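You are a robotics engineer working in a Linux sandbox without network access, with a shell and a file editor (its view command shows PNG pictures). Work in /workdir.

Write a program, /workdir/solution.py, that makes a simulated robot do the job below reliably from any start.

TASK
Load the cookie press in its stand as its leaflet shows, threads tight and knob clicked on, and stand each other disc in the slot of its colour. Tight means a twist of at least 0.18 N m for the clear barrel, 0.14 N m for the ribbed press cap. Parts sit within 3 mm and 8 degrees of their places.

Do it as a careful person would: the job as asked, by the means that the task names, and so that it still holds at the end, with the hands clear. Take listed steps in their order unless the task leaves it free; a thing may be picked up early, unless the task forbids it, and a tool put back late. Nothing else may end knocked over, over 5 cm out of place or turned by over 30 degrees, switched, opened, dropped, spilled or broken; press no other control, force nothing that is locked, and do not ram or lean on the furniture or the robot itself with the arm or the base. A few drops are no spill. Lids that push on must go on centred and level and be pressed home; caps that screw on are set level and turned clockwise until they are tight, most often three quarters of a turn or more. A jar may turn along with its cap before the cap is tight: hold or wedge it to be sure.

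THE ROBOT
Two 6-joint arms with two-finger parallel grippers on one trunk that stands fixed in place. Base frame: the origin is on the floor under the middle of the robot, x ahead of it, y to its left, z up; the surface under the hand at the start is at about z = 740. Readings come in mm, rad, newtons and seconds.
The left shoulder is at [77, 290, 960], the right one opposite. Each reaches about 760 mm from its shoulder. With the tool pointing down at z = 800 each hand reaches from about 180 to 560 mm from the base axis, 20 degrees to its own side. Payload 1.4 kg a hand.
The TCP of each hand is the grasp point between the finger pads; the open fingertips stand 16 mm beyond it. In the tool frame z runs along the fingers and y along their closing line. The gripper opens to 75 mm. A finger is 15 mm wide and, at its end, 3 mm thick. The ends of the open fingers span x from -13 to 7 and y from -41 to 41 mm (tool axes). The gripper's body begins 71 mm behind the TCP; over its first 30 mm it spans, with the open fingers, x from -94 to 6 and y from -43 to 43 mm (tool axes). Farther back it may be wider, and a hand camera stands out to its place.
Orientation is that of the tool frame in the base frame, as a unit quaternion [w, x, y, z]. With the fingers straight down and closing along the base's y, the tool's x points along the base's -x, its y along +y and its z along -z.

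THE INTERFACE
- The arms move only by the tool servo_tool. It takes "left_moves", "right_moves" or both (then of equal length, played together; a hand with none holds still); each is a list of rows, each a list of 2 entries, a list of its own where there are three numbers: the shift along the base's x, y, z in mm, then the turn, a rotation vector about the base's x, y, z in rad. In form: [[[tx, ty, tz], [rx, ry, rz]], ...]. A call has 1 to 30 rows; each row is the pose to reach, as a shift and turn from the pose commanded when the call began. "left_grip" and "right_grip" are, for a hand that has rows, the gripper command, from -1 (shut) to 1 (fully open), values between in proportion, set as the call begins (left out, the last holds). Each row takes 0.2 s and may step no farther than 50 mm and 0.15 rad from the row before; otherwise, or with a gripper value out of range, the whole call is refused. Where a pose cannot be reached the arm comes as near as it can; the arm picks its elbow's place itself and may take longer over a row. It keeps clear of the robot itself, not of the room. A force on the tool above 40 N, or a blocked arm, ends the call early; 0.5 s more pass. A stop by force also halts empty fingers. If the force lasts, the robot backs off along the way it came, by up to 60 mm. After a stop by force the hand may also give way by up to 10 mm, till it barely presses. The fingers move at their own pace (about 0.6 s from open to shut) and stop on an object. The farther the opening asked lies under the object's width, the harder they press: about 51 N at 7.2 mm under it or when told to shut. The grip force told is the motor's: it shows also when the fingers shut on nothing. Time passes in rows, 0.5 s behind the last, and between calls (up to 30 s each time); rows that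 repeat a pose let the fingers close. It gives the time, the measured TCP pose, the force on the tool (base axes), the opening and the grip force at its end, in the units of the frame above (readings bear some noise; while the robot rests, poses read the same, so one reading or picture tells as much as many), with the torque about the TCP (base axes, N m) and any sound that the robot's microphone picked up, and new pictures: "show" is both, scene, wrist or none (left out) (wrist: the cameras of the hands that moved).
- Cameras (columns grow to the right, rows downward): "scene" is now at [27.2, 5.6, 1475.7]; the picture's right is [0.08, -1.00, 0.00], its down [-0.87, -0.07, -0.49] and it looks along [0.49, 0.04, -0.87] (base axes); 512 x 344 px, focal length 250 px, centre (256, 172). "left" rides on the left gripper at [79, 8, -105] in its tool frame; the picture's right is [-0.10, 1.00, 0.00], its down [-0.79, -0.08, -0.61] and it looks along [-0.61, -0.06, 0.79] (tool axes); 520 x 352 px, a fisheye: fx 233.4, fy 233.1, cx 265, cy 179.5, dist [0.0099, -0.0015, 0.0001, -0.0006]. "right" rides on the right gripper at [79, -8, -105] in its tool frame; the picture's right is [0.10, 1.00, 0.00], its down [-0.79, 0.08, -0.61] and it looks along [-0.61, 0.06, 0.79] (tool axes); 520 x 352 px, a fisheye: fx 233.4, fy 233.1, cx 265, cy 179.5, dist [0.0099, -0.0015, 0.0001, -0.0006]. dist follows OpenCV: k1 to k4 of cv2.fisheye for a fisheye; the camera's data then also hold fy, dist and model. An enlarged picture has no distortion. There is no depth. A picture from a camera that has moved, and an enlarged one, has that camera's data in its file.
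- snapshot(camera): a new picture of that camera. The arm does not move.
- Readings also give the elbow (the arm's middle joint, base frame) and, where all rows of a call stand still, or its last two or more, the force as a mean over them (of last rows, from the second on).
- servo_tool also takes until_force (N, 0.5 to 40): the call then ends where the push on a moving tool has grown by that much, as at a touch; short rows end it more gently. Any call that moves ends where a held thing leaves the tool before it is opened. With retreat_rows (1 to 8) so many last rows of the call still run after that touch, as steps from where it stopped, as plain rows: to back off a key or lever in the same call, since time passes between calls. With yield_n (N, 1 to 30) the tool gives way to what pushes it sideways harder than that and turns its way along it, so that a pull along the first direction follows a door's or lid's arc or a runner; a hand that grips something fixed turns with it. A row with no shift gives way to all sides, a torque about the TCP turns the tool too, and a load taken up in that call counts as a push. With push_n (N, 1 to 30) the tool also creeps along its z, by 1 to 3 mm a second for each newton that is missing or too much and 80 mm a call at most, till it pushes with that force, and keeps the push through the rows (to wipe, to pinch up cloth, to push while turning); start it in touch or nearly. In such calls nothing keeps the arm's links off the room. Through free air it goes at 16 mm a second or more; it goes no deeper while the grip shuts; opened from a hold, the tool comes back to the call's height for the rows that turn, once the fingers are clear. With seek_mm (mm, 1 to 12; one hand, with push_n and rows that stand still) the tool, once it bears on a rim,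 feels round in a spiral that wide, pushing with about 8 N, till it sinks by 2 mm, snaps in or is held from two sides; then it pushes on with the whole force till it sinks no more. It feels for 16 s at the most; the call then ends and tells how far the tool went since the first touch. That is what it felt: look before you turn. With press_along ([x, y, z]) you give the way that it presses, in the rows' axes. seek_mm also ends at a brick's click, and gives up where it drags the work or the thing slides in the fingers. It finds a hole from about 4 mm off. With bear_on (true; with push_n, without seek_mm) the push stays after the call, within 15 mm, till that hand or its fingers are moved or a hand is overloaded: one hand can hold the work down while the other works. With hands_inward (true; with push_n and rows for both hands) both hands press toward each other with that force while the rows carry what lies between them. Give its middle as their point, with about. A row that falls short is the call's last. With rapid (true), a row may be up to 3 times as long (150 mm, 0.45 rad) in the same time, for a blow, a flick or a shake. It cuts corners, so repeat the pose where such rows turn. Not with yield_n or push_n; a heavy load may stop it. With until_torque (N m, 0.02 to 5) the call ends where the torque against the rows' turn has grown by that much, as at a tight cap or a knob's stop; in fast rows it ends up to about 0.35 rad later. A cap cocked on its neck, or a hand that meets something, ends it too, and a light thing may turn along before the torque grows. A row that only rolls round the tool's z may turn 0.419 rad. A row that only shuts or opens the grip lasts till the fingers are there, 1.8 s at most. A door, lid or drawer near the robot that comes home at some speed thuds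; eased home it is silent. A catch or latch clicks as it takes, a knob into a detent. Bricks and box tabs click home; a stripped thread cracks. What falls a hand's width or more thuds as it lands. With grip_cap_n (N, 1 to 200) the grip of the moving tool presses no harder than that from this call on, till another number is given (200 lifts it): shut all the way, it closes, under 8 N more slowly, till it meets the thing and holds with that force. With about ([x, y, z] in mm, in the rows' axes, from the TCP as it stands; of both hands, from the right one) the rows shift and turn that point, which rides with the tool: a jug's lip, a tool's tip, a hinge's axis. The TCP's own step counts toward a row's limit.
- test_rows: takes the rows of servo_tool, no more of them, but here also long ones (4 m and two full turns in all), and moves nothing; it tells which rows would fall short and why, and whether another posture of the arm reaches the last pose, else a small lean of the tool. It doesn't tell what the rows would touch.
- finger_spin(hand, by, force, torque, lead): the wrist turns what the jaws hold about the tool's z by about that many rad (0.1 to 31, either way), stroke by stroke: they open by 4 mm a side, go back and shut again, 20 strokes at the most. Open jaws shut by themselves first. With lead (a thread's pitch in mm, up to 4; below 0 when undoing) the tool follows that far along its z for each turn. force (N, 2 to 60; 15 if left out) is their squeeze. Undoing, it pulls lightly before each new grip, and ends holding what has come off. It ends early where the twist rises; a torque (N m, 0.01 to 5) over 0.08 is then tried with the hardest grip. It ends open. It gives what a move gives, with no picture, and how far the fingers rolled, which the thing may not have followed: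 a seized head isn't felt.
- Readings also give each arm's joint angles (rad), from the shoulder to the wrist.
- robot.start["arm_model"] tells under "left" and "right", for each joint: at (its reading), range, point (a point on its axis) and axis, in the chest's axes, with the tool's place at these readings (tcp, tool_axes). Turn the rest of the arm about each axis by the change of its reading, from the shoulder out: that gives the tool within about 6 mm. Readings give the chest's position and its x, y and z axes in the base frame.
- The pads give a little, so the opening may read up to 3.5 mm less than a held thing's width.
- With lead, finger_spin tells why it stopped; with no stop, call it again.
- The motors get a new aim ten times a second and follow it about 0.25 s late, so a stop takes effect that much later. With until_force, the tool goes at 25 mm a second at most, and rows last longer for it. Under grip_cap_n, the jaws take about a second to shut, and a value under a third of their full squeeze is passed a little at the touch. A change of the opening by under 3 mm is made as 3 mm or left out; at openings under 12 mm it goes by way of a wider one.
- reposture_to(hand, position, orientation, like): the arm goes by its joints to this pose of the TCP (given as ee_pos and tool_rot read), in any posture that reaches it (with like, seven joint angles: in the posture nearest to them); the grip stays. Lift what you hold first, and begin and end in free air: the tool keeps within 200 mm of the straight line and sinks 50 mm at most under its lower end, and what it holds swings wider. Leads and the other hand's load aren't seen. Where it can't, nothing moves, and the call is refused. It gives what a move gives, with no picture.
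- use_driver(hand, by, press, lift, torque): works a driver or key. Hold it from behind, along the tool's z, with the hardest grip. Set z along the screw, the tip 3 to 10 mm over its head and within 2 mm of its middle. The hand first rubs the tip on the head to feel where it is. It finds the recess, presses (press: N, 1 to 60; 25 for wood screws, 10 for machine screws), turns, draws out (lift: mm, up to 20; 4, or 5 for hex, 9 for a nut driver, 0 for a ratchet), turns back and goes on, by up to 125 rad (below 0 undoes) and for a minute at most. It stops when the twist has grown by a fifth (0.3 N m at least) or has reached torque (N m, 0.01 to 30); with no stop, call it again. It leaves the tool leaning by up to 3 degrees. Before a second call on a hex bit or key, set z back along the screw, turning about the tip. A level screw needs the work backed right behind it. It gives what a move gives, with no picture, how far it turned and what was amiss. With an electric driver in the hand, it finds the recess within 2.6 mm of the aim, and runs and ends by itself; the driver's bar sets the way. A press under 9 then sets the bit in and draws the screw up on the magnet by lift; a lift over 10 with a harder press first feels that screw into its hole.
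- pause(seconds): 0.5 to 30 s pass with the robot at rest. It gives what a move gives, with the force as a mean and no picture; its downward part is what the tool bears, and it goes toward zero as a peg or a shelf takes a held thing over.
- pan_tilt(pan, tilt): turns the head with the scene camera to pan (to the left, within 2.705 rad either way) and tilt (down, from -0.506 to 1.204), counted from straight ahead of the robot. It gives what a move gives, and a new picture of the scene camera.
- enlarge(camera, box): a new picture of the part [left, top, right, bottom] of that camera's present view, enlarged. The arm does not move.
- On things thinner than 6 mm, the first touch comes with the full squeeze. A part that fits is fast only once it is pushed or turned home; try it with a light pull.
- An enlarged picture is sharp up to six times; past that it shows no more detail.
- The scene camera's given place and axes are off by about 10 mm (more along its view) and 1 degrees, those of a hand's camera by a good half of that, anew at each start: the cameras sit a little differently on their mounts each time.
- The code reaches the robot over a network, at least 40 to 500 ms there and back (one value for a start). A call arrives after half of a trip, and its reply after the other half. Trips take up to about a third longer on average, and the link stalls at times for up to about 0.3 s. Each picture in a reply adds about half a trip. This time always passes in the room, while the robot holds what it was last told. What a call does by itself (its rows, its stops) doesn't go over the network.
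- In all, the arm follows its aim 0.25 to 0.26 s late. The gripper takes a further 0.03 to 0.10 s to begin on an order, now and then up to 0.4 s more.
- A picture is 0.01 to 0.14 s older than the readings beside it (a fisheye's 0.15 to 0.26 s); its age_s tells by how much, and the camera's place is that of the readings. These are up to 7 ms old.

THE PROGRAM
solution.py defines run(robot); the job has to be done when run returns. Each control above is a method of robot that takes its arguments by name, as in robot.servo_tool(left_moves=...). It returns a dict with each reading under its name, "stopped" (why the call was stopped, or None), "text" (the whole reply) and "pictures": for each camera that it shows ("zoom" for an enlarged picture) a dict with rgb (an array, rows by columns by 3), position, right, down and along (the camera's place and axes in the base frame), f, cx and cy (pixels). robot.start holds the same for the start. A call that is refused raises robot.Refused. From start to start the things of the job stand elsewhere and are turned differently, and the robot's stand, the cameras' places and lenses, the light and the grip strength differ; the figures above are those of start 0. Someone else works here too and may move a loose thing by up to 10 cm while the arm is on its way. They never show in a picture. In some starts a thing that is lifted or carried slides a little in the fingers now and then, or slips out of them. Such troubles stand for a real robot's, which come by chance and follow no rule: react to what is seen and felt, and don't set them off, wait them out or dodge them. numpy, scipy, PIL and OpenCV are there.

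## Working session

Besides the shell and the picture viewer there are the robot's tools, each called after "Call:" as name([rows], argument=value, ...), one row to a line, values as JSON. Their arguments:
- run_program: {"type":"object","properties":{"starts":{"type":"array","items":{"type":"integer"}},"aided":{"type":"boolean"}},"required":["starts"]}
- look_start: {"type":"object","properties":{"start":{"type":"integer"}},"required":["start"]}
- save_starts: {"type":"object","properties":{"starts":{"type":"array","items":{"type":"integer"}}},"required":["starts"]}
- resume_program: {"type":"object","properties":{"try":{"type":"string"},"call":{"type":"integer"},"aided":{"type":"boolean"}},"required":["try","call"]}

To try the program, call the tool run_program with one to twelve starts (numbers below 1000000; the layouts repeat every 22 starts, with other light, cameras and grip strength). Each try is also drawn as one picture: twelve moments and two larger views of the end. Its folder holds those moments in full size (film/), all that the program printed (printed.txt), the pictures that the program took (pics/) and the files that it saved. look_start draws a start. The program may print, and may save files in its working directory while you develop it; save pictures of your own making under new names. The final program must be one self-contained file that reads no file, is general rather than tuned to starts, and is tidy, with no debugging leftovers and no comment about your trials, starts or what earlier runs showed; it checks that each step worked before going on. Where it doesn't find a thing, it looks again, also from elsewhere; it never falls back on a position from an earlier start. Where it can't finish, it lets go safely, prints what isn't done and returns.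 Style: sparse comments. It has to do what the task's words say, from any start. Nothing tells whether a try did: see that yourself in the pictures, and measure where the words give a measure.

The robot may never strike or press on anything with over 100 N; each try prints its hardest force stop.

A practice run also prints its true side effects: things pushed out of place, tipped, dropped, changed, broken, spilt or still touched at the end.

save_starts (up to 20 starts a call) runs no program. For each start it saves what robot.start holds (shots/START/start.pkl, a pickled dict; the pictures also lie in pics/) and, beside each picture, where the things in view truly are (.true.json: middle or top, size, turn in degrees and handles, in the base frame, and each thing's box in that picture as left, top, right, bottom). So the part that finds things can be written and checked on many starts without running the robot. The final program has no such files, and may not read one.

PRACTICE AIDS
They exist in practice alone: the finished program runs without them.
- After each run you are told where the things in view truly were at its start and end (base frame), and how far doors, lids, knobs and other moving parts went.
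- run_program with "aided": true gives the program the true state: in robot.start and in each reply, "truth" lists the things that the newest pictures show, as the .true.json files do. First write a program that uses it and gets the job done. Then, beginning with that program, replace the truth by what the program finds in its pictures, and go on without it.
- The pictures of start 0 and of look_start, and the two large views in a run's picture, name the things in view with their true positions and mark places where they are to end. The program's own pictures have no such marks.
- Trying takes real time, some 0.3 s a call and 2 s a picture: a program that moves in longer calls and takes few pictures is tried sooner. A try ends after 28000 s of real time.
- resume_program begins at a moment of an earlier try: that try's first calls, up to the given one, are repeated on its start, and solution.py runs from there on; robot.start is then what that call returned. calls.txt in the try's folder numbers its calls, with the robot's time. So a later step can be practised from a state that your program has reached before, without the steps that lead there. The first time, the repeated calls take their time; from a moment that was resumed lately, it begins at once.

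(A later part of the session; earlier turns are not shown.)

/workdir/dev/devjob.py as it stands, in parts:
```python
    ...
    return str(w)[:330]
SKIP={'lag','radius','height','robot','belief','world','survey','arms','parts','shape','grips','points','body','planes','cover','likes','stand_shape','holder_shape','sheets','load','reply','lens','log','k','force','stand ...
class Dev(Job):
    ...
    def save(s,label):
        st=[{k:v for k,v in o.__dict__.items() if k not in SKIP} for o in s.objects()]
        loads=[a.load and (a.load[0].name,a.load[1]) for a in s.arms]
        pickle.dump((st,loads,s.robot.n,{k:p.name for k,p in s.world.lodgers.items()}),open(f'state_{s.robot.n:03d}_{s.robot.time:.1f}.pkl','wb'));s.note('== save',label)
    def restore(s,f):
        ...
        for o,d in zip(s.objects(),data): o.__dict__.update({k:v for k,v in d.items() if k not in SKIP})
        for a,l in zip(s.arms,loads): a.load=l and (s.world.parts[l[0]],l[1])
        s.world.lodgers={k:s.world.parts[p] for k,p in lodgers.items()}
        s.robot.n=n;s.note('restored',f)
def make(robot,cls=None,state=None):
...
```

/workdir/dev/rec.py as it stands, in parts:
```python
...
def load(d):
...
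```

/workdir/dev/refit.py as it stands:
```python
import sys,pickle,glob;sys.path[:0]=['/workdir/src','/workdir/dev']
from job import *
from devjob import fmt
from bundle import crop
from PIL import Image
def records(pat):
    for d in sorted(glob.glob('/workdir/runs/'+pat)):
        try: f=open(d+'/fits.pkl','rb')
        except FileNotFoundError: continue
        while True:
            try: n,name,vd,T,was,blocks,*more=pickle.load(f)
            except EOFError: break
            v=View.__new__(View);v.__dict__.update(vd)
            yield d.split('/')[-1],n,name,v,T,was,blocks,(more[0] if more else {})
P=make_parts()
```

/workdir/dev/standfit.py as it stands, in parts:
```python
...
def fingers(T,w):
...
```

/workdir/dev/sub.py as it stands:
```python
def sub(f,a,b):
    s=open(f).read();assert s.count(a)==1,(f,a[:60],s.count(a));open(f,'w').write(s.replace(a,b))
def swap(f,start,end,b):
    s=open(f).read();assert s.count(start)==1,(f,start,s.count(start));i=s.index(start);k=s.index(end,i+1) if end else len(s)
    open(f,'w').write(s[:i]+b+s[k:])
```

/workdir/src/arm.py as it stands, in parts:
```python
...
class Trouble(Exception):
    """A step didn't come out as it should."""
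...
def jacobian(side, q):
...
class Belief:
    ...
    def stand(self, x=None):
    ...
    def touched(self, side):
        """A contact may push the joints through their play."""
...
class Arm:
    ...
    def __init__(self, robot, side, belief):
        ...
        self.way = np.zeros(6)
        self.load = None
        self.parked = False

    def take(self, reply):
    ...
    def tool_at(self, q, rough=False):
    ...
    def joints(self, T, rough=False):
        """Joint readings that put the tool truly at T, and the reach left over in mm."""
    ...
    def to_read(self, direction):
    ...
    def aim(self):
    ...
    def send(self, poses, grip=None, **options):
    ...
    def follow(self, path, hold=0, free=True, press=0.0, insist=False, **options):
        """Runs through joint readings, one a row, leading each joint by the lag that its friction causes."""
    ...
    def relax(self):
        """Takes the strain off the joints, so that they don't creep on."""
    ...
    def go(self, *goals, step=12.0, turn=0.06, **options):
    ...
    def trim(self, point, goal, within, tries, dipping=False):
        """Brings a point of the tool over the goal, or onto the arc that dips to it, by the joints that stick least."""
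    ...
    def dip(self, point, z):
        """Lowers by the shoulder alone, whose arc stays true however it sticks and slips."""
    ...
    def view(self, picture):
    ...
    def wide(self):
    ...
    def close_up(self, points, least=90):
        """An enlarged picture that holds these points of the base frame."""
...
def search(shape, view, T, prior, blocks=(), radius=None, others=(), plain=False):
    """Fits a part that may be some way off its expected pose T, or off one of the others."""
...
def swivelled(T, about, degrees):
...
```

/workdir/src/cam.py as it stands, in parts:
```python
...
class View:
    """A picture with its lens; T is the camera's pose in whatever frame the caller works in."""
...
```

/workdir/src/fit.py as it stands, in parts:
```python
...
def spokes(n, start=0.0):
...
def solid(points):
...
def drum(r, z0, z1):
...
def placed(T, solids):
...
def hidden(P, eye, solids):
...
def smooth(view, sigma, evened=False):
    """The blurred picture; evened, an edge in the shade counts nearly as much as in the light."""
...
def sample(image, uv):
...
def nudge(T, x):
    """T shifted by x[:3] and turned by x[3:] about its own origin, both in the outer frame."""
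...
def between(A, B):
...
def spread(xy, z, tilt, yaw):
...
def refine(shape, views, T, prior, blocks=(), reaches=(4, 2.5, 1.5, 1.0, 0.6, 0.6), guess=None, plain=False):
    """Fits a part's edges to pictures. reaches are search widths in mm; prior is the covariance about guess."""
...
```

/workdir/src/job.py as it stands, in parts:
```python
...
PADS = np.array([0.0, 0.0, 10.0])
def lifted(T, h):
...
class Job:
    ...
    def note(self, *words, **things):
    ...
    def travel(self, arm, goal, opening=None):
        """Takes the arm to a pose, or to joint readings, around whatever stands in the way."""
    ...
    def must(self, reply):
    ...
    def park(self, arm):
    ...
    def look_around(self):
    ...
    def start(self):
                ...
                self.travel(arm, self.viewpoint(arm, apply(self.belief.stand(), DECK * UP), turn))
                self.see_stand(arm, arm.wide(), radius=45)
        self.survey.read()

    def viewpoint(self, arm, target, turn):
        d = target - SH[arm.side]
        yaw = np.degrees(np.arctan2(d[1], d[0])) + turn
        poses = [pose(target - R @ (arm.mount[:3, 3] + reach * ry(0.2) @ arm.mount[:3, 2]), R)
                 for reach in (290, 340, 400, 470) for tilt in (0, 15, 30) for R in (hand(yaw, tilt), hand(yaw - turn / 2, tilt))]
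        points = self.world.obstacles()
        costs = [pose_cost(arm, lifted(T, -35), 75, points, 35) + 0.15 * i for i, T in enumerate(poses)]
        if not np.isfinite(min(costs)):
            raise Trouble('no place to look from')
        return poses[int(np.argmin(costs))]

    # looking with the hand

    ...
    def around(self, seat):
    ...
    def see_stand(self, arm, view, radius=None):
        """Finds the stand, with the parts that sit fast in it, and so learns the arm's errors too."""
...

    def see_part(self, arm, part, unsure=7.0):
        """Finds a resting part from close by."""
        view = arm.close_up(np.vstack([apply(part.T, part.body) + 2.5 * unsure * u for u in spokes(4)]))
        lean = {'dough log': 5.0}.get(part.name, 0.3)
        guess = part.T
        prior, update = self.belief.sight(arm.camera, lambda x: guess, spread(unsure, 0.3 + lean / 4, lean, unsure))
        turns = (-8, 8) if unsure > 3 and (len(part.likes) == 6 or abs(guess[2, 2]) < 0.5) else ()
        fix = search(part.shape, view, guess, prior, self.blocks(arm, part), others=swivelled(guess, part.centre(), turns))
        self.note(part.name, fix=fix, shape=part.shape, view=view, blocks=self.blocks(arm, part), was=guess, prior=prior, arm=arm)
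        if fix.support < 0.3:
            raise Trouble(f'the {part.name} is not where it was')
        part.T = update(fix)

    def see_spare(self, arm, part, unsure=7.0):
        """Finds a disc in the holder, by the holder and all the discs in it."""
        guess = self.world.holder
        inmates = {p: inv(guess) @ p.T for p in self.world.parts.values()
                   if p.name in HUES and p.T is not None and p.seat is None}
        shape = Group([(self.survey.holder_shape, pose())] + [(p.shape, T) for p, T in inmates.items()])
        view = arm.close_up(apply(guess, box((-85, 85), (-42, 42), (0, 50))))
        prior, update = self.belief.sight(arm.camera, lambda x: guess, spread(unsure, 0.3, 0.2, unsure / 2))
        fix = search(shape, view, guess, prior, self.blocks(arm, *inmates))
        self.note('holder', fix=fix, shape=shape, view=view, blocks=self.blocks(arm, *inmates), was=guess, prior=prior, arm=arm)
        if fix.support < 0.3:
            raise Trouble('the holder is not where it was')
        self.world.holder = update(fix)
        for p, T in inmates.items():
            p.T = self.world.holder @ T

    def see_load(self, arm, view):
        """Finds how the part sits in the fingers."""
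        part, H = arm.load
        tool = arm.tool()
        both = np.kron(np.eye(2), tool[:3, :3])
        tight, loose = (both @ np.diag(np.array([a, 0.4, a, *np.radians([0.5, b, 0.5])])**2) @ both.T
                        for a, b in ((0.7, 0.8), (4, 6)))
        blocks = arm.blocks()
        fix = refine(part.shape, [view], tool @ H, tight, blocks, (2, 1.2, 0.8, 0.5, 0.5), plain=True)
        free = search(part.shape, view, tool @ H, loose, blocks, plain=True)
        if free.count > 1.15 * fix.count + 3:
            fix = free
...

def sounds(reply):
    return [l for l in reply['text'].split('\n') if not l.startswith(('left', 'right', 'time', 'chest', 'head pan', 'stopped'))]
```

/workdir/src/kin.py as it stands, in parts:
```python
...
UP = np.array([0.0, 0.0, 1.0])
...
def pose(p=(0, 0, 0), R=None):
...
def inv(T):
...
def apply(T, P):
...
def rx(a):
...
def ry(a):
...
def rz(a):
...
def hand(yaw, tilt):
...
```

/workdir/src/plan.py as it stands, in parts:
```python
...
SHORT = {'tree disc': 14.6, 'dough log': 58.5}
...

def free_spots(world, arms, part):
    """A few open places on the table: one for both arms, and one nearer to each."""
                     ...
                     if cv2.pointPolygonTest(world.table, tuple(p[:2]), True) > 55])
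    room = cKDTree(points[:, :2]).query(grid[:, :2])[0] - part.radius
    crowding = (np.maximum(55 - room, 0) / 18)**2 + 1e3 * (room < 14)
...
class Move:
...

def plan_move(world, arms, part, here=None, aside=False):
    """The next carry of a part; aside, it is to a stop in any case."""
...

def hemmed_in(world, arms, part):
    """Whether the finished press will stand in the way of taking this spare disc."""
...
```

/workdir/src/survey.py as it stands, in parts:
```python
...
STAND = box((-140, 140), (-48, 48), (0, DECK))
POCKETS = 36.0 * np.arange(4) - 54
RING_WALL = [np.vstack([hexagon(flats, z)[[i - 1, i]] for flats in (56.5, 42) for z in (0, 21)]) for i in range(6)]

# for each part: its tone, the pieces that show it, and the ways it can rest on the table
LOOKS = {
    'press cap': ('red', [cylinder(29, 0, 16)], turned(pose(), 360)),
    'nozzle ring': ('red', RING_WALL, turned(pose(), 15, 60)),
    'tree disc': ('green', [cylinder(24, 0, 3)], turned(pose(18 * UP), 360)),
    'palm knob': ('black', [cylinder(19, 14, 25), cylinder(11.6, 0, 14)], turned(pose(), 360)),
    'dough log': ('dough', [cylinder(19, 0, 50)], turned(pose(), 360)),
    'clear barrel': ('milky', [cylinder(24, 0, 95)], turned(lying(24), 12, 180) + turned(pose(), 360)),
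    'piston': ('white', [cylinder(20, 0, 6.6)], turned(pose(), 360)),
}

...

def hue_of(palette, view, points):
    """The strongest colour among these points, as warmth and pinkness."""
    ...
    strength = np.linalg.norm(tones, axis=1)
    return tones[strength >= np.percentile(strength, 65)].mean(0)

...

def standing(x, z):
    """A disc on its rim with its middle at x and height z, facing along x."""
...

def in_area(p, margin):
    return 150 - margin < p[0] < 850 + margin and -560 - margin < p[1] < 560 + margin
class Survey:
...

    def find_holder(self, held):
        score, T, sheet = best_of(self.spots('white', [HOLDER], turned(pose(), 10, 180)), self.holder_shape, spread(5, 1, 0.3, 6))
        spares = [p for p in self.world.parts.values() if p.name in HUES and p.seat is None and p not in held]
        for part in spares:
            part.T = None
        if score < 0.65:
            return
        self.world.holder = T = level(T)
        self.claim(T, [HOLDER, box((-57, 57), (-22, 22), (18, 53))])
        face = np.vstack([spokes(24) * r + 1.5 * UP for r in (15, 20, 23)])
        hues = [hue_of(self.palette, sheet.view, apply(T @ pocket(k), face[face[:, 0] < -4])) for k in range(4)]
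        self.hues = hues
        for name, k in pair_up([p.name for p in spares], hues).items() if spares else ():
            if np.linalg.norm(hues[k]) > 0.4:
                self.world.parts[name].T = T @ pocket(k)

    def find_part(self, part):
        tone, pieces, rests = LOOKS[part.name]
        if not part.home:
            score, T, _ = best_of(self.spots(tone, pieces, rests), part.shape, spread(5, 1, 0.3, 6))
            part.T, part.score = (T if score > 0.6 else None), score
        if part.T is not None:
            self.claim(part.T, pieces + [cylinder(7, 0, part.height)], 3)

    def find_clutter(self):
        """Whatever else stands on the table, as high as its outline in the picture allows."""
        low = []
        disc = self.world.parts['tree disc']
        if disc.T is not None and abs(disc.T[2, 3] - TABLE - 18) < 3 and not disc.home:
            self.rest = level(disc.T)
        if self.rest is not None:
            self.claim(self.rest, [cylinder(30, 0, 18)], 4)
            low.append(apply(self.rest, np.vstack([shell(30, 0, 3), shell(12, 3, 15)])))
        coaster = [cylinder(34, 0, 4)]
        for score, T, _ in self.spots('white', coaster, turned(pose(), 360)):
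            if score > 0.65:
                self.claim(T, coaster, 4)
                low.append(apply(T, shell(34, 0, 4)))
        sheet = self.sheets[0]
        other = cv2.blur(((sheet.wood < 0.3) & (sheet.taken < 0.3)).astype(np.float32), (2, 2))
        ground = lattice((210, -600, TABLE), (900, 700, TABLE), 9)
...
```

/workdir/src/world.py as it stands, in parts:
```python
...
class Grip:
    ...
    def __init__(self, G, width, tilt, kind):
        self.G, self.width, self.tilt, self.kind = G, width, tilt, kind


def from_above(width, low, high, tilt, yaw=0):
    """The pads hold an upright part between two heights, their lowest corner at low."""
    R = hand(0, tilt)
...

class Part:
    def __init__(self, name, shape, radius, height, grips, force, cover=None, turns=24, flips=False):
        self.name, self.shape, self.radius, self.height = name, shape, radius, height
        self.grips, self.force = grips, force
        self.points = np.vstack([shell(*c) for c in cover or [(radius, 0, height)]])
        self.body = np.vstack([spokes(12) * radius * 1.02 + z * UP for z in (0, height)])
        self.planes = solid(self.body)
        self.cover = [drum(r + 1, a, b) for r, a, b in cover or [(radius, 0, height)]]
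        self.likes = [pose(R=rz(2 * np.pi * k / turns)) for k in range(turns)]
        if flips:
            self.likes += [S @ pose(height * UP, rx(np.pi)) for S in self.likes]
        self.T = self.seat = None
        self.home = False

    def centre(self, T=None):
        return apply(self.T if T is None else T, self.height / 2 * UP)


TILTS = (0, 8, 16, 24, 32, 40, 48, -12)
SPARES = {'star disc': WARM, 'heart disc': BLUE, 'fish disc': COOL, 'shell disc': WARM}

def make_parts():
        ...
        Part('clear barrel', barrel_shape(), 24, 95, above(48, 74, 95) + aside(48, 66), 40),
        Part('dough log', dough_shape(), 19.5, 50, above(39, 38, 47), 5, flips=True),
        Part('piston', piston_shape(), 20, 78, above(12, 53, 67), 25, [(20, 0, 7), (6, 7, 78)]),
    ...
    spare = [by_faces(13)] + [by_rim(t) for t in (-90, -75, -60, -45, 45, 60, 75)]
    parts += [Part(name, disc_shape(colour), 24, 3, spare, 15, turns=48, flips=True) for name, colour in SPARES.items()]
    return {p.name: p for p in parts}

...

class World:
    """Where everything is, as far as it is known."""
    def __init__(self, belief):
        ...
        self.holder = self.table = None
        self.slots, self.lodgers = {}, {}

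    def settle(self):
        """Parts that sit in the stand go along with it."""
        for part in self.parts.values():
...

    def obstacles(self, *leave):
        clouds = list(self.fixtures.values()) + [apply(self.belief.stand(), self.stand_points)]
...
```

```bash
cd /workdir && . dev/env && cp -r src /tmp/src_before && cat > /tmp/e1.py <<'E'
from sub import *
W,S,L,J='src/world.py','src/survey.py','src/plan.py','src/job.py'
# world
swap(W,'class Part:','TILTS =','''class Part:
    def __init__(self, name, shape, radius, height, grips, force, cover=None, turns=24, either_way=False):
        self.name, self.shape, self.radius, self.height, self.force = name, shape, radius, height, force
        self.points = np.vstack([shell(*c) for c in cover or [(radius, 0, height)]])
        self.body = np.vstack([spokes(12) * radius * 1.02 + z * UP for z in (0, height)])
        self.planes = solid(self.body)
        self.cover = [drum(r + 1, a, b) for r, a, b in cover or [(radius, 0, height)]]
        self.flip = pose(height * UP, rx(np.pi))
        self.likes = [pose(R=rz(2 * np.pi * k / turns)) for k in range(turns)]
        self.grips = grips
        if either_way:
            self.likes += [S @ self.flip for S in self.likes]
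        self.T = self.seat = None
        self.home = self.ends_known = False

    def centre(self, T=None):
        return apply(self.T if T is None else T, self.height / 2 * UP)


''')
sub(W,"above(39, 38, 47), 5, flips=True","above(39, 38, 47), 4, either_way=True")
sub(W,"turns=48, flips=True) for name, colour in SPARES.items()]\n","""turns=48, either_way=True) for name, colour in SPARES.items()]
    barrel = parts[2]
    barrel.grips += [Grip(barrel.flip @ g.G, g.width, g.tilt, g.kind) for g in barrel.grips]
""")
sub(W,"self.slots, self.lodgers = {}, {}","self.slots, self.lodgers, self.pockets = {}, {}, {}")
swap(W,'        """Parts that sit in the stand go','    def obstacles','''        """Parts that sit in the stand or the holder go along with it."""
        for part in self.parts.values():
            if part.seat is not None:
                part.T = self.belief.stand() @ part.seat
        for k, part in self.pockets.items():
            part.T = self.holder @ pocket(k)

    def unseat(self, part):
        part.T = part.seat = None
        self.lodgers, self.pockets = ({k: p for k, p in places.items() if p is not part}
                                      for places in (self.lodgers, self.pockets))

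''')
sub(W,"class World:",'''POCKETS = 36.0 * np.arange(4) - 54


def standing(x, z):
    """A disc on its rim with its middle at x and height z, facing along x."""
    return pose([x - 1.5, 0, z], ry(np.pi / 2))


def pocket(k):
    return standing(POCKETS[k], 29)


class World:''')
# survey
sub(S,"POCKETS = 36.0 * np.arange(4) - 54\n","")
swap(S,"def standing(x, z):","def in_area",'''def rim_hue(palette, view, T):
    """The colour along the upper, nearer rim of a disc that stands at T."""
    eye = apply(inv(T), view.T[:3, 3]) * [1, 1, 0]
    rim = spokes(72)
    rim = rim[(rim @ T[2, :3] > 0.1) & (rim @ eye > 0.5 * np.linalg.norm(eye))] * 23
    return hue_of(palette, view, apply(T, np.vstack([rim + z * UP for z in np.arange(-2.5, 6, 0.5)])), 85)


def suits(name, hue):
    return hue @ spokes(1, np.radians(HUES[name]))[0, :2] > max(0.75 * np.linalg.norm(hue), 0.5)


''')
sub(S,"def hue_of(palette, view, points):","def hue_of(palette, view, points, weaker=65):")
sub(S,"np.percentile(strength, 65)","np.percentile(strength, weaker)")
swap(S,"    def find_holder(self, held):","    def find_clutter",'''    def find_holder(self, held):
        world = self.world
        score, T, sheet = best_of(self.spots('white', [HOLDER], turned(pose(), 10, 180)), self.holder_shape, spread(5, 1, 0.3, 6))
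        if score > 0.65 and world.holder is None:
            world.holder = level(T)
        elif score > 0.65:
            T = level(T if T[:3, 0] @ world.holder[:3, 0] > 0 else T @ pose(R=rz(np.pi)))
            x, y, _, _, _, turn = np.abs(between(pose(), inv(world.holder) @ T))
            if x > 45 or y > 12 or turn > 0.12:
                world.holder = T
        if world.holder is None:
            return
        self.claim(world.holder, [HOLDER, box((-57, 57), (-22, 22), (18, 53))])
        face = np.vstack([spokes(24) * r + 1.5 * UP for r in (15, 20, 23)])
        self.fill_pockets(lambda T: max((hue_of(self.palette, s.view, apply(T, face[face[:, 0] < -4]))
                                         for s in self.sheets[1:]), key=np.linalg.norm), held)

    def fill_pockets(self, hue_at, held=()):
        """Looks for the discs that are not accounted for in the holder's other pockets."""
        world = self.world
        lost = [name for name, p in world.parts.items()
                if name in HUES and p.seat is None and p not in (*held, *world.pockets.values())]
        free = [k for k in range(4) if k not in world.pockets]
        hues = [hue_at(world.holder @ pocket(k)) for k in free]
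        for name, i in pair_up(lost, hues).items() if lost else ():
            if suits(name, 1.25 * hues[i]):
                world.pockets[free[i]] = world.parts[name]
        world.settle()

    def find_part(self, part):
        tone, pieces, rests = LOOKS[part.name]
        if part.seat is None:
            score, T, _ = best_of(self.spots(tone, pieces, rests), part.shape, spread(5, 1, 0.3, 6))
            T, part.score = (T if score > 0.6 else None), score
            same = part.T is not None and T is not None and np.linalg.norm(part.centre() - part.centre(T)) < 15
            part.ends_known &= same and abs(T[:3, 2] @ part.T[:3, 2]) > 0.9
            part.T = T @ part.flip if part.ends_known and T[:3, 2] @ part.T[:3, 2] < 0 else T
        if part.T is not None:
            self.claim(part.T, pieces + [cylinder(7, 0, part.height)], 3)

''')
# plan
swap(L,"def plan_move(","def hemmed_in",'''def stops_for(world, arms, part, points, any_way):
    """Places to leave a part at on its way, each with its options there and what stopping there costs."""
    if part.name in HUES:
        owners = {world.slots[name]: world.parts[name] for name in HUES}
        return [(seat_options(world, arms, part, k), dict(slot=k, extra=3.5 + 3 * (owners[k].seat is not None)))
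                for k in other_slots(world, part)]
    rests = [pose()]
    if any_way and part.name in ('clear barrel', 'dough log'):
        rests += [pose(R=rz(a)) @ lying(part.radius) @ pose(-part.height / 2 * UP) for a in np.arange(12) * np.pi / 6]
    spots = [pose(p) @ rest for rest in rests for p in free_spots(world, arms, part, part.radius + 30 * (rest[2, 2] < 0.5))]
    return [(options_at(arms, part, T, points, part.grips), dict(spot=T, extra=3.5)) for T in spots]


def plan_move(world, arms, part, here=None, aside=False):
    """The next carry of a part; aside, it is to a stop in any case."""
    points = world.obstacles(part)
    here = here or options_at(arms, part, part.T, points, part.grips)
    there = seat_options(world, arms, part)
    best = cheapest([] if aside else [Move(here, there)])
    for any_way, bearable in ((False, 5), (True, 1e3)):
        if best.cost > bearable:
            stops = stops_for(world, arms, part, points, any_way)
            onward = [Move(stop, there).cost + kind['extra'] for stop, kind in stops]
            onward = [min(cost, *(Move(stop, other).cost + c + kind['extra'] for (other, _), c in zip(stops, onward)))
                      for (stop, kind), cost in zip(stops, onward)]
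            best = cheapest([best] + [Move(here, stop, **dict(kind, extra=c)) for (stop, kind), c in zip(stops, onward)])
    return best


''')
sub(L,"def free_spots(world, arms, part):","def free_spots(world, arms, part, radius):")
sub(L,"query(grid[:, :2])[0] - part.radius","query(grid[:, :2])[0] - radius")
E
python3 /tmp/e1.py && cat > /tmp/h1.py <<'E'
from refit import *
from rec import load
from truth import *
import pickle
H=holder_shape()
pal={}
for d,n,name,v,T,was,blocks,m in records('022_*'):
    if name!='holder' and not (name.startswith('seated') and name.split()[1] in 'star heart fish shell'): continue
    if d not in pal:
        log=load('/workdir/runs/'+d)
        head=next(View(r['pictures']['scene']) for k,kw,r,t in log if k=='pan_tilt')
        hp=Palette(head)
        pal[d]={kw['camera']:Palette(View(r['pictures'][kw['camera']]),hp) for k,kw,r,t in log if k=='snapshot'},log
    ps,log=pal[d]
    side=[kw['camera'] for k,kw,r,t in log[:n+1] if k=='enlarge'][-1]
    f=lambda h:'%.1f@%d'%(np.linalg.norm(h),np.degrees(np.arctan2(h[1],h[0])))
    if name=='holder':
        T=max((search(H,v,was@pose((x,0,0)),spread(14,2,.5,4),blocks,20) for x in (-36,0,36)),key=lambda f:f.count).T
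        eye=apply(inv(T),v.T[:3,3])
        print(d[4:],n,'eye x',eye[0].round(),[f(rim_hue(ps[side],v,T@pocket(k))) for k in range(4)])
    else: print(d[4:],n,name,f(rim_hue(ps[side],v,was)))
E
python3 /tmp/h1.py
```

```text
start0 74 eye x -27.0 ['1.5@-173', '2.6@-23', '2.4@0', '1.7@61']
start0 93 seated star disc 3.4@-27
start0 95 eye x -64.0 ['0.8@-177', '1.2@-2', '2.4@0', '1.7@63']
start0 115 seated fish disc 2.2@-166
start0 117 eye x 11.0 ['1.4@-5', '1.2@-3', '2.6@-1', '1.6@62']
start0 133 seated shell disc 3.0@-6
start3 68 eye x 56.0 ['1.6@-178', '2.3@-22', '1.9@5', '1.4@66']
start3 86 seated heart disc 1.7@71
start3 88 eye x 20.0 ['1.7@-176', '2.4@-23', '2.4@-1', '1.2@-4']
start3 109 seated shell disc 3.0@-8
start3 300 seated heart disc 1.7@71
start3 302 eye x -14.0 ['1.5@-178', '2.6@-24', '1.0@-1', '1.2@-4']
start3 321 seated star disc 3.3@-27
start3 341 seated shell disc 3.0@-7
start3 344 eye x -57.0 ['1.0@-178', '1.2@-3', '1.2@-5', '1.3@-3']
start3 366 seated fish disc 2.1@-168
start6 268 eye x -23.0 ['1.7@-175', '2.5@-23', '2.2@2', '1.6@67']
start6 285 seated star disc 3.3@-25
start6 292 eye x 22.0 ['1.6@-177', '1.0@-1', '1.9@4', '1.3@65']
start6 311 seated heart disc 3.0@-5
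start6 313 eye x -60.0 ['1.6@-177', '1.2@0', '1.1@2', '1.7@69']
start6 320 eye x -65.0 ['1.1@175', '1.1@1', '1.1@1', '1.6@68']
start6 341 seated fish disc 2.3@-168
start6 343 eye x -30.0 ['0.9@0', '1.2@0', '1.1@2', '1.6@68']
start6 367 seated shell disc 0.3@-177
start9 285 eye x -8.0 ['1.8@-174', '2.8@-24', '2.2@2', '1.7@73']
start9 309 seated star disc 3.1@-25
start9 311 eye x 57.0 ['2.0@-173', '0.1@24', '1.9@6', '1.5@73']
start9 337 seated heart disc 1.7@76
start9 345 eye x -45.0 ['1.6@-178', '0.3@70', '2.2@3', '1.1@0']
start9 373 seated fish disc 2.4@-168
start9 375 eye x -7.0 ['1.1@-1', '0.6@2', '2.3@1', '1.2@0']
start9 399 seated shell disc 1.6@0
```

```bash
cd /workdir && . dev/env && python3 - <<'E'
from sub import *
S='src/survey.py'
swap(S,"def rim_hue(","def suits",'''def rim_hue(palette, view, T):
    """The colour of the near rim of a disc that stands at T, low enough to have its stand behind it."""
    eye = apply(inv(T), view.T[:3, 3]) * [1, 1, 0]
    rim = spokes(90) * 23
    rim = rim[(np.abs(rim @ T[2, :3] + 3) < 6) & (rim @ np.cross(T[2, :3], UP) * (eye @ np.cross(T[2, :3], UP)) > 0)]
    return hue_of(palette, view, apply(T, np.vstack([rim + z * UP for z in np.arange(-2.5, 6, 0.5)])), 85)


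''')
E
python3 /tmp/h1.py
```

```text
start0 74 eye x -27.0 ['1.1@-178', '2.1@-17', '1.9@9', '1.5@55']
start0 93 seated star disc 2.9@-23
start0 95 eye x -64.0 ['0.9@176', '0.2@-11', '2.0@7', '1.6@59']
start0 115 seated fish disc 1.1@171
start0 117 eye x 11.0 ['0.2@-8', '0.2@-9', '2.0@7', '1.5@58']
start0 133 seated shell disc 1.6@12
start3 68 eye x 56.0 ['1.2@176', '1.8@-17', '1.5@12', '1.4@63']
start3 86 seated heart disc 1.7@71
start3 88 eye x 20.0 ['1.2@177', '2.0@-20', '1.9@7', '0.2@-5']
start3 109 seated shell disc 2.9@-5
start3 300 seated heart disc 1.7@70
start3 302 eye x -14.0 ['1.2@176', '2.0@-20', '0.1@-11', '0.0@-35']
start3 321 seated star disc 3.3@-27
start3 341 seated shell disc 2.7@-3
start3 344 eye x -57.0 ['1.0@176', '0.2@-15', '0.2@-3', '0.3@-5']
start3 366 seated fish disc 1.9@-169
start6 268 eye x -23.0 ['1.0@176', '1.9@-16', '1.8@11', '1.4@60']
start6 285 seated star disc 3.6@-25
start6 292 eye x 22.0 ['1.1@177', '0.1@-28', '1.5@11', '1.2@58']
start6 311 seated heart disc 1.9@9
start6 313 eye x -60.0 ['1.1@176', '0.1@-33', '0.1@-18', '1.6@64']
start6 320 eye x -65.0 ['0.8@171', '0.1@-38', '0.1@-27', '1.5@64']
start6 341 seated fish disc 2.0@-171
start6 343 eye x -30.0 ['0.1@-22', '0.1@-20', '0.1@-34', '1.6@62']
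start6 367 seated shell disc 0.3@-173
start9 285 eye x -8.0 ['1.3@178', '2.2@-17', '1.9@11', '1.5@67']
start9 309 seated star disc 3.4@-25
start9 311 eye x 57.0 ['1.5@178', '0.2@166', '1.7@11', '1.4@68']
start9 337 seated heart disc 1.8@73
start9 345 eye x -45.0 ['1.3@178', '0.2@168', '1.8@11', '1.0@-1']
start9 373 seated fish disc 2.3@-168
start9 375 eye x -7.0 ['0.2@169', '0.2@170', '1.9@11', '0.2@168']
start9 399 seated shell disc 0.4@163
```

```bash
cd /workdir && . dev/env && cat > /tmp/e2.py <<'E'
from sub import *
J='src/job.py'
sub(J,'''                self.see_stand(arm, arm.wide(), radius=45)
''','''                view = arm.wide()
                self.see_stand(arm, view, radius=45)
            arm.palette = Palette(view, self.survey.palette)
''')
swap(J,"    def viewpoint(","    # looking with the hand",'''    def viewpoint(self, arm, target, turn):
        d = target - SH[arm.side]
        yaw = np.degrees(np.arctan2(d[1], d[0])) + turn
        poses = [pose(target - R @ (arm.mount[:3, 3] + reach * ry(0.2) @ arm.mount[:3, 2]), R)
                 for reach in (290, 340, 400, 470) for tilt in (0, 15, 30) for R in (hand(yaw, tilt), hand(yaw - turn / 2, tilt))]
        points = self.world.obstacles()
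        costs = [pose_cost(arm, lifted(T, -35), 75, points, 35) + 0.15 * i for i, T in enumerate(poses)]
        if not np.isfinite(min(costs)):
            raise Trouble('no place to look from')
        return poses[int(np.argmin(costs))]

''')
swap(J,"    def see_part(","def sounds(",'''    def see_part(self, arm, part, unsure=7.0):
        """Finds a resting part from close by."""
        view = arm.close_up(np.vstack([apply(part.T, part.body) + 2.5 * unsure * u for u in spokes(4)]))
        lean = {'dough log': 5.0}.get(part.name, 0.3)
        guess = part.T
        prior, update = self.belief.sight(arm.camera, lambda x: guess, spread(unsure, 0.3 + lean / 4 + unsure / 10, lean, unsure))
        turns = (-8, 8) if unsure > 3 and (len(part.likes) == 6 or abs(guess[2, 2]) < 0.5) else ()
        fix = search(part.shape, view, guess, prior, self.blocks(arm, part), others=swivelled(guess, part.centre(), turns))
        self.note(part.name, fix=fix, shape=part.shape, view=view, blocks=self.blocks(arm, part), was=guess, prior=prior, arm=arm)
        if fix.support < 0.3:
            raise Trouble(f'the {part.name} is not where it was')
        part.T = update(fix)

    def see_spare(self, arm, part):
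        """Finds a disc by the holder that it stands in, and makes sure of its colour."""
        world, guess = self.world, self.world.holder
        view = arm.close_up(apply(guess, box((-105, 105), (-42, 42), (0, 50))))
        blocks = self.blocks(arm)
        prior, update = self.belief.sight(arm.camera, lambda x: guess, spread(12, 1, 0.2, 4))
        fix = search(self.survey.holder_shape, view, guess, prior, blocks, 20, [guess @ pose((x, 0, 0)) for x in (-36, 36)])
        self.note('holder', fix=fix, shape=self.survey.holder_shape, view=view, blocks=blocks, was=guess, prior=prior, arm=arm)
        if fix.support < 0.4:
            raise Trouble('the holder is not where it was')
        world.holder = update(fix)
        world.settle()
        view.T = arm.camera()
        self.note('hue', rim_hue(arm.palette, view, part.T))
        if not suits(part.name, rim_hue(arm.palette, view, part.T)):
            for inmate in list(world.pockets.values()):
                world.unseat(inmate)
            self.survey.fill_pockets(lambda T: rim_hue(arm.palette, view, T))
            raise Trouble(f'the {part.name} is not where it was')

    def see_ends(self, part):
        """Tells the top of the lying barrel from its foot: the thread starts farther from the top's rim."""
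        points, looks = self.world.obstacles(), []
        for arm in self.arms:
            turns = [hand(yaw, tilt) for yaw in range(-120, 121, 10) for tilt in (-12, 0, 12)]
            poses = [pose(part.centre() - R @ arm.mount[:3, 3] - 215 * sight, R) for R in turns
                     for sight in [R @ ry(0.35) @ arm.mount[:3, 2]] if abs(sight @ part.T[:3, 2]) < 0.13]
            looks.append((*best_pose(arm, poses, 75, points, 10), arm))
        _, T, arm = min(looks, key=lambda look: look[0])
        if T is not None:
            self.travel(arm, T, 75)
            self.see_part(arm, part)
            foot, top = (thread_gap(arm.close_up(apply(S, cylinder(24, -4, 12))), S) for S in (part.T, part.T @ part.flip))
            self.note('ends', foot, top, part.T[:3, 2])
            if np.nansum([top - 2, 2 - foot]) < 0:
                part.T = part.T @ part.flip
        part.ends_known = True

    def see_load(self, arm, view):
        """Finds how the part sits in the fingers."""
        part, H = arm.load
        T, blocks = arm.tool() @ H, arm.blocks()
        both = np.kron(np.eye(2), arm.tool()[:3, :3])
        tight = both @ np.diag(np.array([0.7, 0.4, 0.7, *np.radians([0.5, 0.8, 0.5])])**2) @ both.T
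        fix = refine(part.shape, [view], T, tight, blocks, (2, 1.2, 0.8, 0.5, 0.5), plain=True)
        free = search(part.shape, view, T, spread(3, 3, 3, 5), blocks, plain=True,
                      others=swivelled(T, T[:3, 3], (-6, 6) if len(part.likes) == 6 else ()))
        if free.count > 1.08 * fix.count + 2:
            self.note('slid', fix.count, free.count)
            fix = free
        self.note('held ' + part.name, fix=fix, shape=part.shape, view=view, blocks=blocks, was=T)
        if fix.support > 0.35:
            arm.load = part, inv(arm.tool()) @ fix.T

    def inspect(self, arm, part, seat):
        """Whether the part just let go sits in its seat."""
        part.T = self.belief.stand() @ seat
        view = arm.close_up(np.vstack([apply(part.T, part.body), self.around(seat)]))
        self.see_stand(arm, view)
        T = self.belief.stand() @ seat
        blocks = arm.blocks() + placed(self.belief.stand(), self.survey.stand_shape.solids)
        blocks += [s for p in self.world.parts.values() if p.seat is not None and p is not part for s in placed(p.T, p.shape.solids)]
        fix = search(part.shape, view, T, spread(1.5, 4, 4, 3), blocks)
        self.note('seated ' + part.name, fix=fix, shape=part.shape, view=view, blocks=blocks, was=T, arm=arm)
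        if part.name == 'tree disc':
            face, wall = (tone_share(arm.palette, view, apply(T, P), blocks, 'green')
                          for P in (spokes(48) * 21 + 3 * UP, np.vstack([spokes(48) * 24.5 + z * UP for z in (8, 11, 14)])))
            self.note('green', face, wall)
            return True
        if part.name in HUES and not suits(part.name, rim_hue(arm.palette, view, T)):
            part.T = None
            return False
        if fix.support > 0.5 and abs(between(T, fix.T)[2]) > 2.8:
            part.T = fix.T
            return False
        return True

    # taking and leaving

    def grasp(self, part, option):
        """Shuts the fingers on a resting part; gives up early if it lies otherwise than the plan took it to."""
        arm, grip = option.arm, option.grip

        def tool():
            return part.T @ option.like @ grip.G

        planned, rise = tool(), rise_over(part, part.T, tool())
        self.travel(arm, lifted(planned, rise), opening_for(grip))
        if part.seat is not None:
            self.see_stand(arm, arm.close_up(self.around(part.seat)))
        elif part in self.world.pockets.values():
            self.see_spare(arm, part)
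        else:
            self.see_part(arm, part)
        if np.linalg.norm(between(planned, tool()) * [1, 1, 1, 80, 80, 80]) > 16:
            return False
        self.must(arm.go(lifted(tool(), rise - 16), step=9, hold=1))
        arm.trim(PADS, apply(tool(), PADS), 2, 3)
        self.must(arm.go(tool(), step=7, hold=2))
        if part.name == 'tree disc':
            self.see_part(arm, part, 1.0)
        for _ in range(4):
            if abs(between(tool(), arm.tool())[2]) > (0.9 if part.name == 'tree disc' else 2):
                self.must(arm.go(lifted(tool(), 12), hold=1))
                self.must(arm.go(tool(), step=5, hold=2))
        arm.relax()
        arm.trim(PADS, apply(tool(), PADS), 1.2, 4)
        self.note('at grasp', between(tool(), arm.tool()))
        arm.grip(0, grip_cap_n=part.force)
        self.note('gripped', arm.width, arm.reply[arm.side + '_grasp_force'], between(tool(), arm.tool()))
        if not grip.holds(arm.width):
            arm.grip(opening_for(grip), grip_cap_n=200)
            raise Trouble(f'the fingers missed the {part.name}')
        centre = pose(grip.G[:3, 3] * [0, 0, 1] if grip.kind != 'faces' else grip.G[:3, 3])
        wanted = inv(grip.G) @ centre
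        off = between(wanted, inv(arm.tool()) @ part.T @ option.like @ centre) * [1, 0, 1, 0, 1, 0]
        arm.load, self.taken = (part, nudge(wanted, off) @ inv(centre)), option
        return True

    def lift(self, arm):
        part, H = arm.load
        rise = rise_over(part, arm.tool() @ H, arm.tool())
        if part.seat is not None:
            rise = max(rise, seat_of(self.world, part)[1] + 10)
        self.world.unseat(part)
        self.belief.touched(arm.side)
        self.must(arm.go(lifted(arm.tool(), 8), lifted(arm.tool(), rise + 4), step=14))

    def let_go(self, arm, grip, rise, hold_still=False):
        part, H = arm.load
        part.T, arm.load = arm.tool() @ H, None
        if not hold_still:
            self.must(arm.relax())
        self.must(arm.grip(opening_for(grip), grip_cap_n=200))
        self.must(arm.go(lifted(arm.tool(), max(rise, rise_over(part, part.T, arm.tool()))), hold=1))
        self.belief.touched(arm.side)

    def set_down(self, option, T):
        arm, part = option.arm, option.arm.load[0]

        def tool(h):
            return lifted(T @ option.like @ inv(arm.load[1]), h)

        self.travel(arm, tool(25))
        self.see_load(arm, arm.close_up(apply(arm.tool() @ arm.load[1], part.body)))
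        self.must(arm.go(tool(7), hold=1))
        self.must(arm.go(tool(-3), step=3, hold=1, free=False))
        self.note('set down', between(tool(0), arm.tool()))
        self.let_go(arm, option.grip, 20)
        part.T = pose((part.centre() - part.centre(T)) * [1, 1, 0]) @ T

    def insert(self, option, slot):
        """Brings the held part into its seat, as far as it goes with a push."""
        arm, part = option.arm, option.arm.load[0]
        seat, entry = seat_of(self.world, part, slot)
        short = SHORT.get(part.name, 0)

        def tool(h):
            return lifted(self.belief.stand() @ seat @ option.like @ inv(arm.load[1]), h)

        def look():
            view = arm.close_up(np.vstack([self.around(seat), apply(arm.tool() @ arm.load[1], part.body)]))
            if option.grip.kind != 'faces':
                self.see_load(arm, view)
            self.see_stand(arm, view)

        def gap():
            return apply(arm.tool(), foot())[2] - apply(tool(0), foot())[2]

        def foot():
            body = apply(arm.tool() @ arm.load[1], part.body)
            return apply(inv(arm.tool()), body[body[:, 2] < body[:, 2].min() + 3].mean(0))

        def poised():
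            q = arm.joints(tool(entry))[0]
            q[1] += 8 / jacobian(arm.side, q)[2, 1]
            return arm.tool_at(q)

        self.travel(arm, tool(entry + 28))
        look()
        for shift in np.vstack([np.zeros((2, 3)), 1.3 * spokes(3), 2.2 * spokes(5, 1)]):
            self.must(arm.go(poised(), step=7, hold=2))
            look()
            miss = arm.trim(foot(), apply(tool(entry), foot()) + shift, 0.5, 6, dipping=True)
            self.note('poised', miss, between(tool(entry), arm.tool()))
            self.must(arm.dip(foot(), apply(tool(entry), foot())[2] - (3 if entry - short < 3 else 8)))
            self.note('dipped', between(tool(entry), arm.tool()), arm.reply[arm.side + '_force'])
            self.belief.touched(arm.side)
            if entry - short < 3 or gap() < entry - 2.2:
                break
            self.must(arm.go(tool(entry + 24)))
        else:
            raise Trouble(f'the {part.name} does not go in')
        if part.name == 'tree disc':
            look()
            miss = arm.trim(foot(), apply(tool(short), foot()), 0.4, 8)
            self.note('trimmed', miss, between(tool(short), arm.tool()), arm.reply[arm.side + '_force'])
        else:
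            self.must(arm.go(tool(short), step=6, hold=1, free=False))
            self.note('down', between(tool(short), arm.tool()), arm.reply[arm.side + '_force'], sounds(arm.reply))
        if part.name not in SHORT:
            self.must(arm.follow([arm.joints(tool(max(gap() - 3, 0)))[0]] * 2, press=(0, 3), hold=2))
            self.note('pressed', between(tool(short), arm.tool()), arm.reply[arm.side + '_force'], sounds(arm.reply))
        part.seat = seat

    def click(self, option, part):
        """Pushes the knob on, harder and harder, till it is heard to snap."""
        arm = option.arm
        q = arm.joints(self.belief.stand() @ part.seat @ option.like @ inv(arm.load[1]))[0]
        for force in (6, 12, 18, 24, 30):
            reply = self.must(arm.follow([q] * 2, press=(force - 3, force), hold=2))
            self.note('pressed', force, between(arm.tool_at(q), arm.tool()), arm.reply[arm.side + '_force'], sounds(reply))
            if 'heard' in reply['text']:
                return True
        return False

    def twist(self, arm, axis, wanted):
        """Winds the wrist up against the thread; whether it bore this twist over the joints' friction."""
        before, start = arm.tool(), arm.aim()
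        about = apply(arm.read @ inv(before), axis)
        for angle in np.arange(0.05, 0.24, 0.02):
            reply = self.must(arm.send([pose(about, rot(-angle * arm.to_read(UP))) @ pose(-about) @ start] * 3))
            lever = (arm.tool()[:3, 3] - axis) / 1000
            torque = (reply[arm.side + '_wrist_torque'] + np.cross(lever, reply[arm.side + '_force']))[2] - 0.12
            self.note('twist', angle, torque, between(before, arm.tool()))
            if torque >= wanted:
                return True
        return False

    def screw(self, option, part, degrees):
        """Turns the part stroke by stroke, clockwise or, below zero, back. Gives the turn at which it came tight."""
        arm, grip, H = option.arm, option.grip, option.arm.load[1]
        T = self.belief.stand() @ part.seat @ option.like
        first, last = stroke_range(arm, part, grip, lifted(T, 11), self.world.obstacles(part))[::int(np.sign(degrees))]
        self.note('strokes', first, last)

        def state():
            now = inv(T) @ arm.tool() @ H
            return np.degrees(np.arctan2(now[1, 0], now[0, 0])) * T[2, 2], now[2, 3] * T[2, 2]

        def turn(to, step):
            angle, h = state()
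            angles = np.linspace(angle, to, int(abs(to - angle) / step) + 2)[1:]
            return [arm.joints(lifted(S @ inv(H), h))[0] for S in swivelled(T, T[:3, 3], angles)]

        turned = 0
        for _ in range(40):
            start = state()[0]
            reply = arm.follow(turn(last, 6.5), **(dict(press=4, until_torque=0.25) if degrees > 0 else {}))
            self.note('stroke', between(T, arm.tool() @ H), reply['stopped'], 100 * np.array(reply[arm.side + '_wrist_torque']), reply[arm.side + '_force'], sounds(reply))
            tight = degrees > 0 and reply['stopped'] and self.twist(arm, T[:3, 3], TWIST[part.name] + 0.18)
            turned += abs(state()[0] - start)
            if tight or turned > abs(degrees):
                return turned if tight else None
            if abs(state()[0] - last) < 15:
                arm.send([fk(arm.side, arm.q)[0]] * 2, grip=opening_for(grip) - 6, grip_cap_n=200)
                self.must(arm.follow(turn(first, 7.8)))
                arm.grip(0, grip_cap_n=part.force)

    def fasten(self, option, slot):
        """Screws or clicks the part that is held in its seat, lets it go and checks on it."""
        arm, part = option.arm, option.arm.load[0]
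        seat, fast = part.seat, True
        if part.name in TWIST and self.screw(option, part, 1350) is None:
            self.lift(arm)
            if part.name == 'clear barrel':
                arm.load, part.ends_known = (part, arm.load[1] @ part.flip), True
                self.taken.grip = min(part.grips, key=lambda g: np.abs(g.G - part.flip @ option.grip.G).max())
            raise Trouble(f'the thread of the {part.name} does not take')
        if part.name == 'palm knob':
            fast = self.click(option, part)
        self.let_go(arm, option.grip, 20, part.name in SHORT)
        part.seat = None
        if not self.inspect(arm, part, seat):
            raise Trouble(f'the {part.name} is not in its seat')
        part.home, part.seat = fast and slot is None, seat
        if part.name in HUES:
            self.world.lodgers[self.world.slots[part.name] if slot is None else slot] = part
        self.world.settle()
        if not fast:
            raise Trouble('the knob has not clicked')

    # the job

    def recover(self):
        for arm in self.arms:
            if arm.load and arm.load[0].seat is not None:
                self.let_go(arm, self.taken.grip, 20)
            elif not arm.parked:
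                arm.go(lifted(arm.tool(), 25), hold=3, free=False)
            if arm.load and not self.taken.grip.holds(arm.width):
                arm.load = None
        self.world.settle()
        self.look_around()

    def carry(self, part, aside):
        """Takes a part one stage nearer to being in its place."""
        arm = next((a for a in self.arms if a.load), None)
        if arm is None and part.T is None:
            raise Trouble(f'the {part.name} is not in sight')
        if arm is None and part.name == 'clear barrel' and abs(part.T[2, 2]) < 0.5 and not part.ends_known:
            self.see_ends(part)
        move = plan_move(self.world, self.arms, part, arm and {(arm, self.taken.grip): self.taken}, aside)
        if not np.isfinite(move.cost):
            raise Trouble(f'no way to take the {part.name} to its place')
        self.note('plan', part.name, move.take.arm.side, move.take.grip.kind, move.take.grip.tilt, move.take.cost, move.leave.cost,
                  move.slot, None if move.spot is None else move.spot[:3, 3])
        if arm is None and not self.grasp(part, move.take):
            return
        if part.name in STACK and part.seat is not None:
            return self.fasten(move.take, None)
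        if arm is None:
            self.lift(move.take.arm)
        if move.spot is None:
            self.insert(move.leave, move.slot)
            self.fasten(move.leave, move.slot)
        else:
            self.set_down(move.leave, move.spot)

    def place(self, part, aside=False):
        mishaps = 0
        for _ in range(14):
            if part.home or aside and part.seat is not None:
                return
            self.save(part.name)
            try:
                self.carry(part, aside)
            except Trouble as why:
                self.note('TROUBLE', why)
                mishaps += 1
                if mishaps > 2:
                    raise
                self.recover()
        raise Trouble(f'the {part.name} does not get to its place')

    def work(self):
        world = self.world
        spares = [world.parts[name] for name in HUES]
        for part in map(world.parts.get, STACK):
            if part.name == 'clear barrel' and not part.home:
                for spare in spares:
                    if spare.seat is None and spare.T is not None and hemmed_in(world, self.arms, spare):
                        self.place(spare, aside=True)
            self.place(part)
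        while spares := [p for p in spares if not p.home]:
            ready = [p for p in spares if world.slots[p.name] not in world.lodgers]
            moves = {p: plan_move(world, self.arms, p) for p in ready if p.T is not None}
            self.place(max(ready, key=lambda p: p in moves and (1 + (moves[p].slot is not None)) * np.isfinite(moves[p].cost)))
        for arm in self.arms:
            self.park(arm)


''')
W='src/world.py'
sub(W,'''        self.G, self.width, self.tilt, self.kind = G, width, tilt, kind
''','''        self.G, self.width, self.tilt, self.kind = G, width, tilt, kind

    def holds(self, opening):
        return max(self.width - 4.5, 1) < opening < self.width + 3
''')
S='src/survey.py'
sub(S,"def suits(",'''def tone_share(palette, view, points, blocks, tone):
    """How many of those of the points that are in sight show the tone."""
    uv = view.px(points[~hidden(points, view.T[:3, 3], blocks)])
    uv = uv[inside(view, uv)]
    return palette.share(palette.tones(sample(smooth(view, 0.8), uv)), tone).mean() if len(uv) > 3 else np.nan


def suits(''')
sub('src/arm.py',"        self.load = None\n        self.parked","        self.load = self.palette = None\n        self.parked")
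D='dev/devjob.py'
sub(D,"'lodgers','taken'}","'lodgers','pockets','taken','flip'}")
sub(D,"loads=[a.load and (a.load[0].name,a.load[1]) for a in s.arms]","loads=[a.load and (a.load[0].name,a.load[1],a.load[0].grips.index(s.taken.grip),s.taken.like) for a in s.arms]")
sub(D,"{k:p.name for k,p in s.world.lodgers.items()})","[{k:p.name for k,p in d.items()} for d in (s.world.lodgers,s.world.pockets)])")
sub(D,"for a,l in zip(s.arms,loads): a.load=l and (s.world.parts[l[0]],l[1])","""for a,l in zip(s.arms,loads):
            a.load=l and (s.world.parts[l[0]],l[1])
            if l: s.taken=Option(0,a,a.load[0].grips[l[2]],l[3])""")
sub(D,"s.world.lodgers={k:s.world.parts[p] for k,p in lodgers.items()}","s.world.lodgers,s.world.pockets=({k:s.world.parts[p] for k,p in d.items()} for d in lodgers)")
E
python3 /tmp/e2.py && python3 -c "
from devjob import *" && cat > /tmp/g1.py <<'E'
from refit import *
from rec import load
pal={}
for d,n,name,v,T,was,blocks,m in records('022_*'):
    if name!='seated tree disc': continue
    log=load('/workdir/runs/'+d)
    hp=Palette(next(View(r['pictures']['scene']) for k,kw,r,t in log if k=='pan_tilt'))
    ps={kw['camera']:Palette(View(r['pictures'][kw['camera']]),hp) for k,kw,r,t in log if k=='snapshot'}
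    side=[kw['camera'] for k,kw,r,t in log[:n+1] if k=='enlarge'][-1]
    tr=[t for t in log[n][2]['truth'] if t['name']=='tree disc']
    print(d,n,[round(float(tone_share(ps[side],v,apply(was,Q),blocks,'green')),2) for Q in (spokes(48) * 21 + 3 * UP, *[spokes(48) * 24.5 + z * UP for z in (6,8, 11, 14)])],tr and (tr[0]['centre'],tr[0]['tilt']))
E
python3 /tmp/g1.py; python3 dev/mont.py 5 0.5 runs/022_*/fits/*seated_tree*
```

```text
022_start0 71 [0.99, 0.0, 0.0, 0.0, 0.0] ([446.0, -56.0, 770.0], 0)
022_start20 77 [0.95, 0.0, 0.0, 0.0, 0.0] ([470.0, -162.0, 770.0], 0)
022_start3 66 [0.83, 0.0, 0.0, 0.0, 0.0] ([475.0, 141.0, 770.0], 0)
022_start6 87 [0.9, 0.0, 0.0, 0.0, 0.0] ([453.0, -64.0, 770.0], 0)
022_start9 84 [0.87, 0.0, 0.0, 0.0, 0.0] ([406.0, -12.0, 770.0], 0)
```

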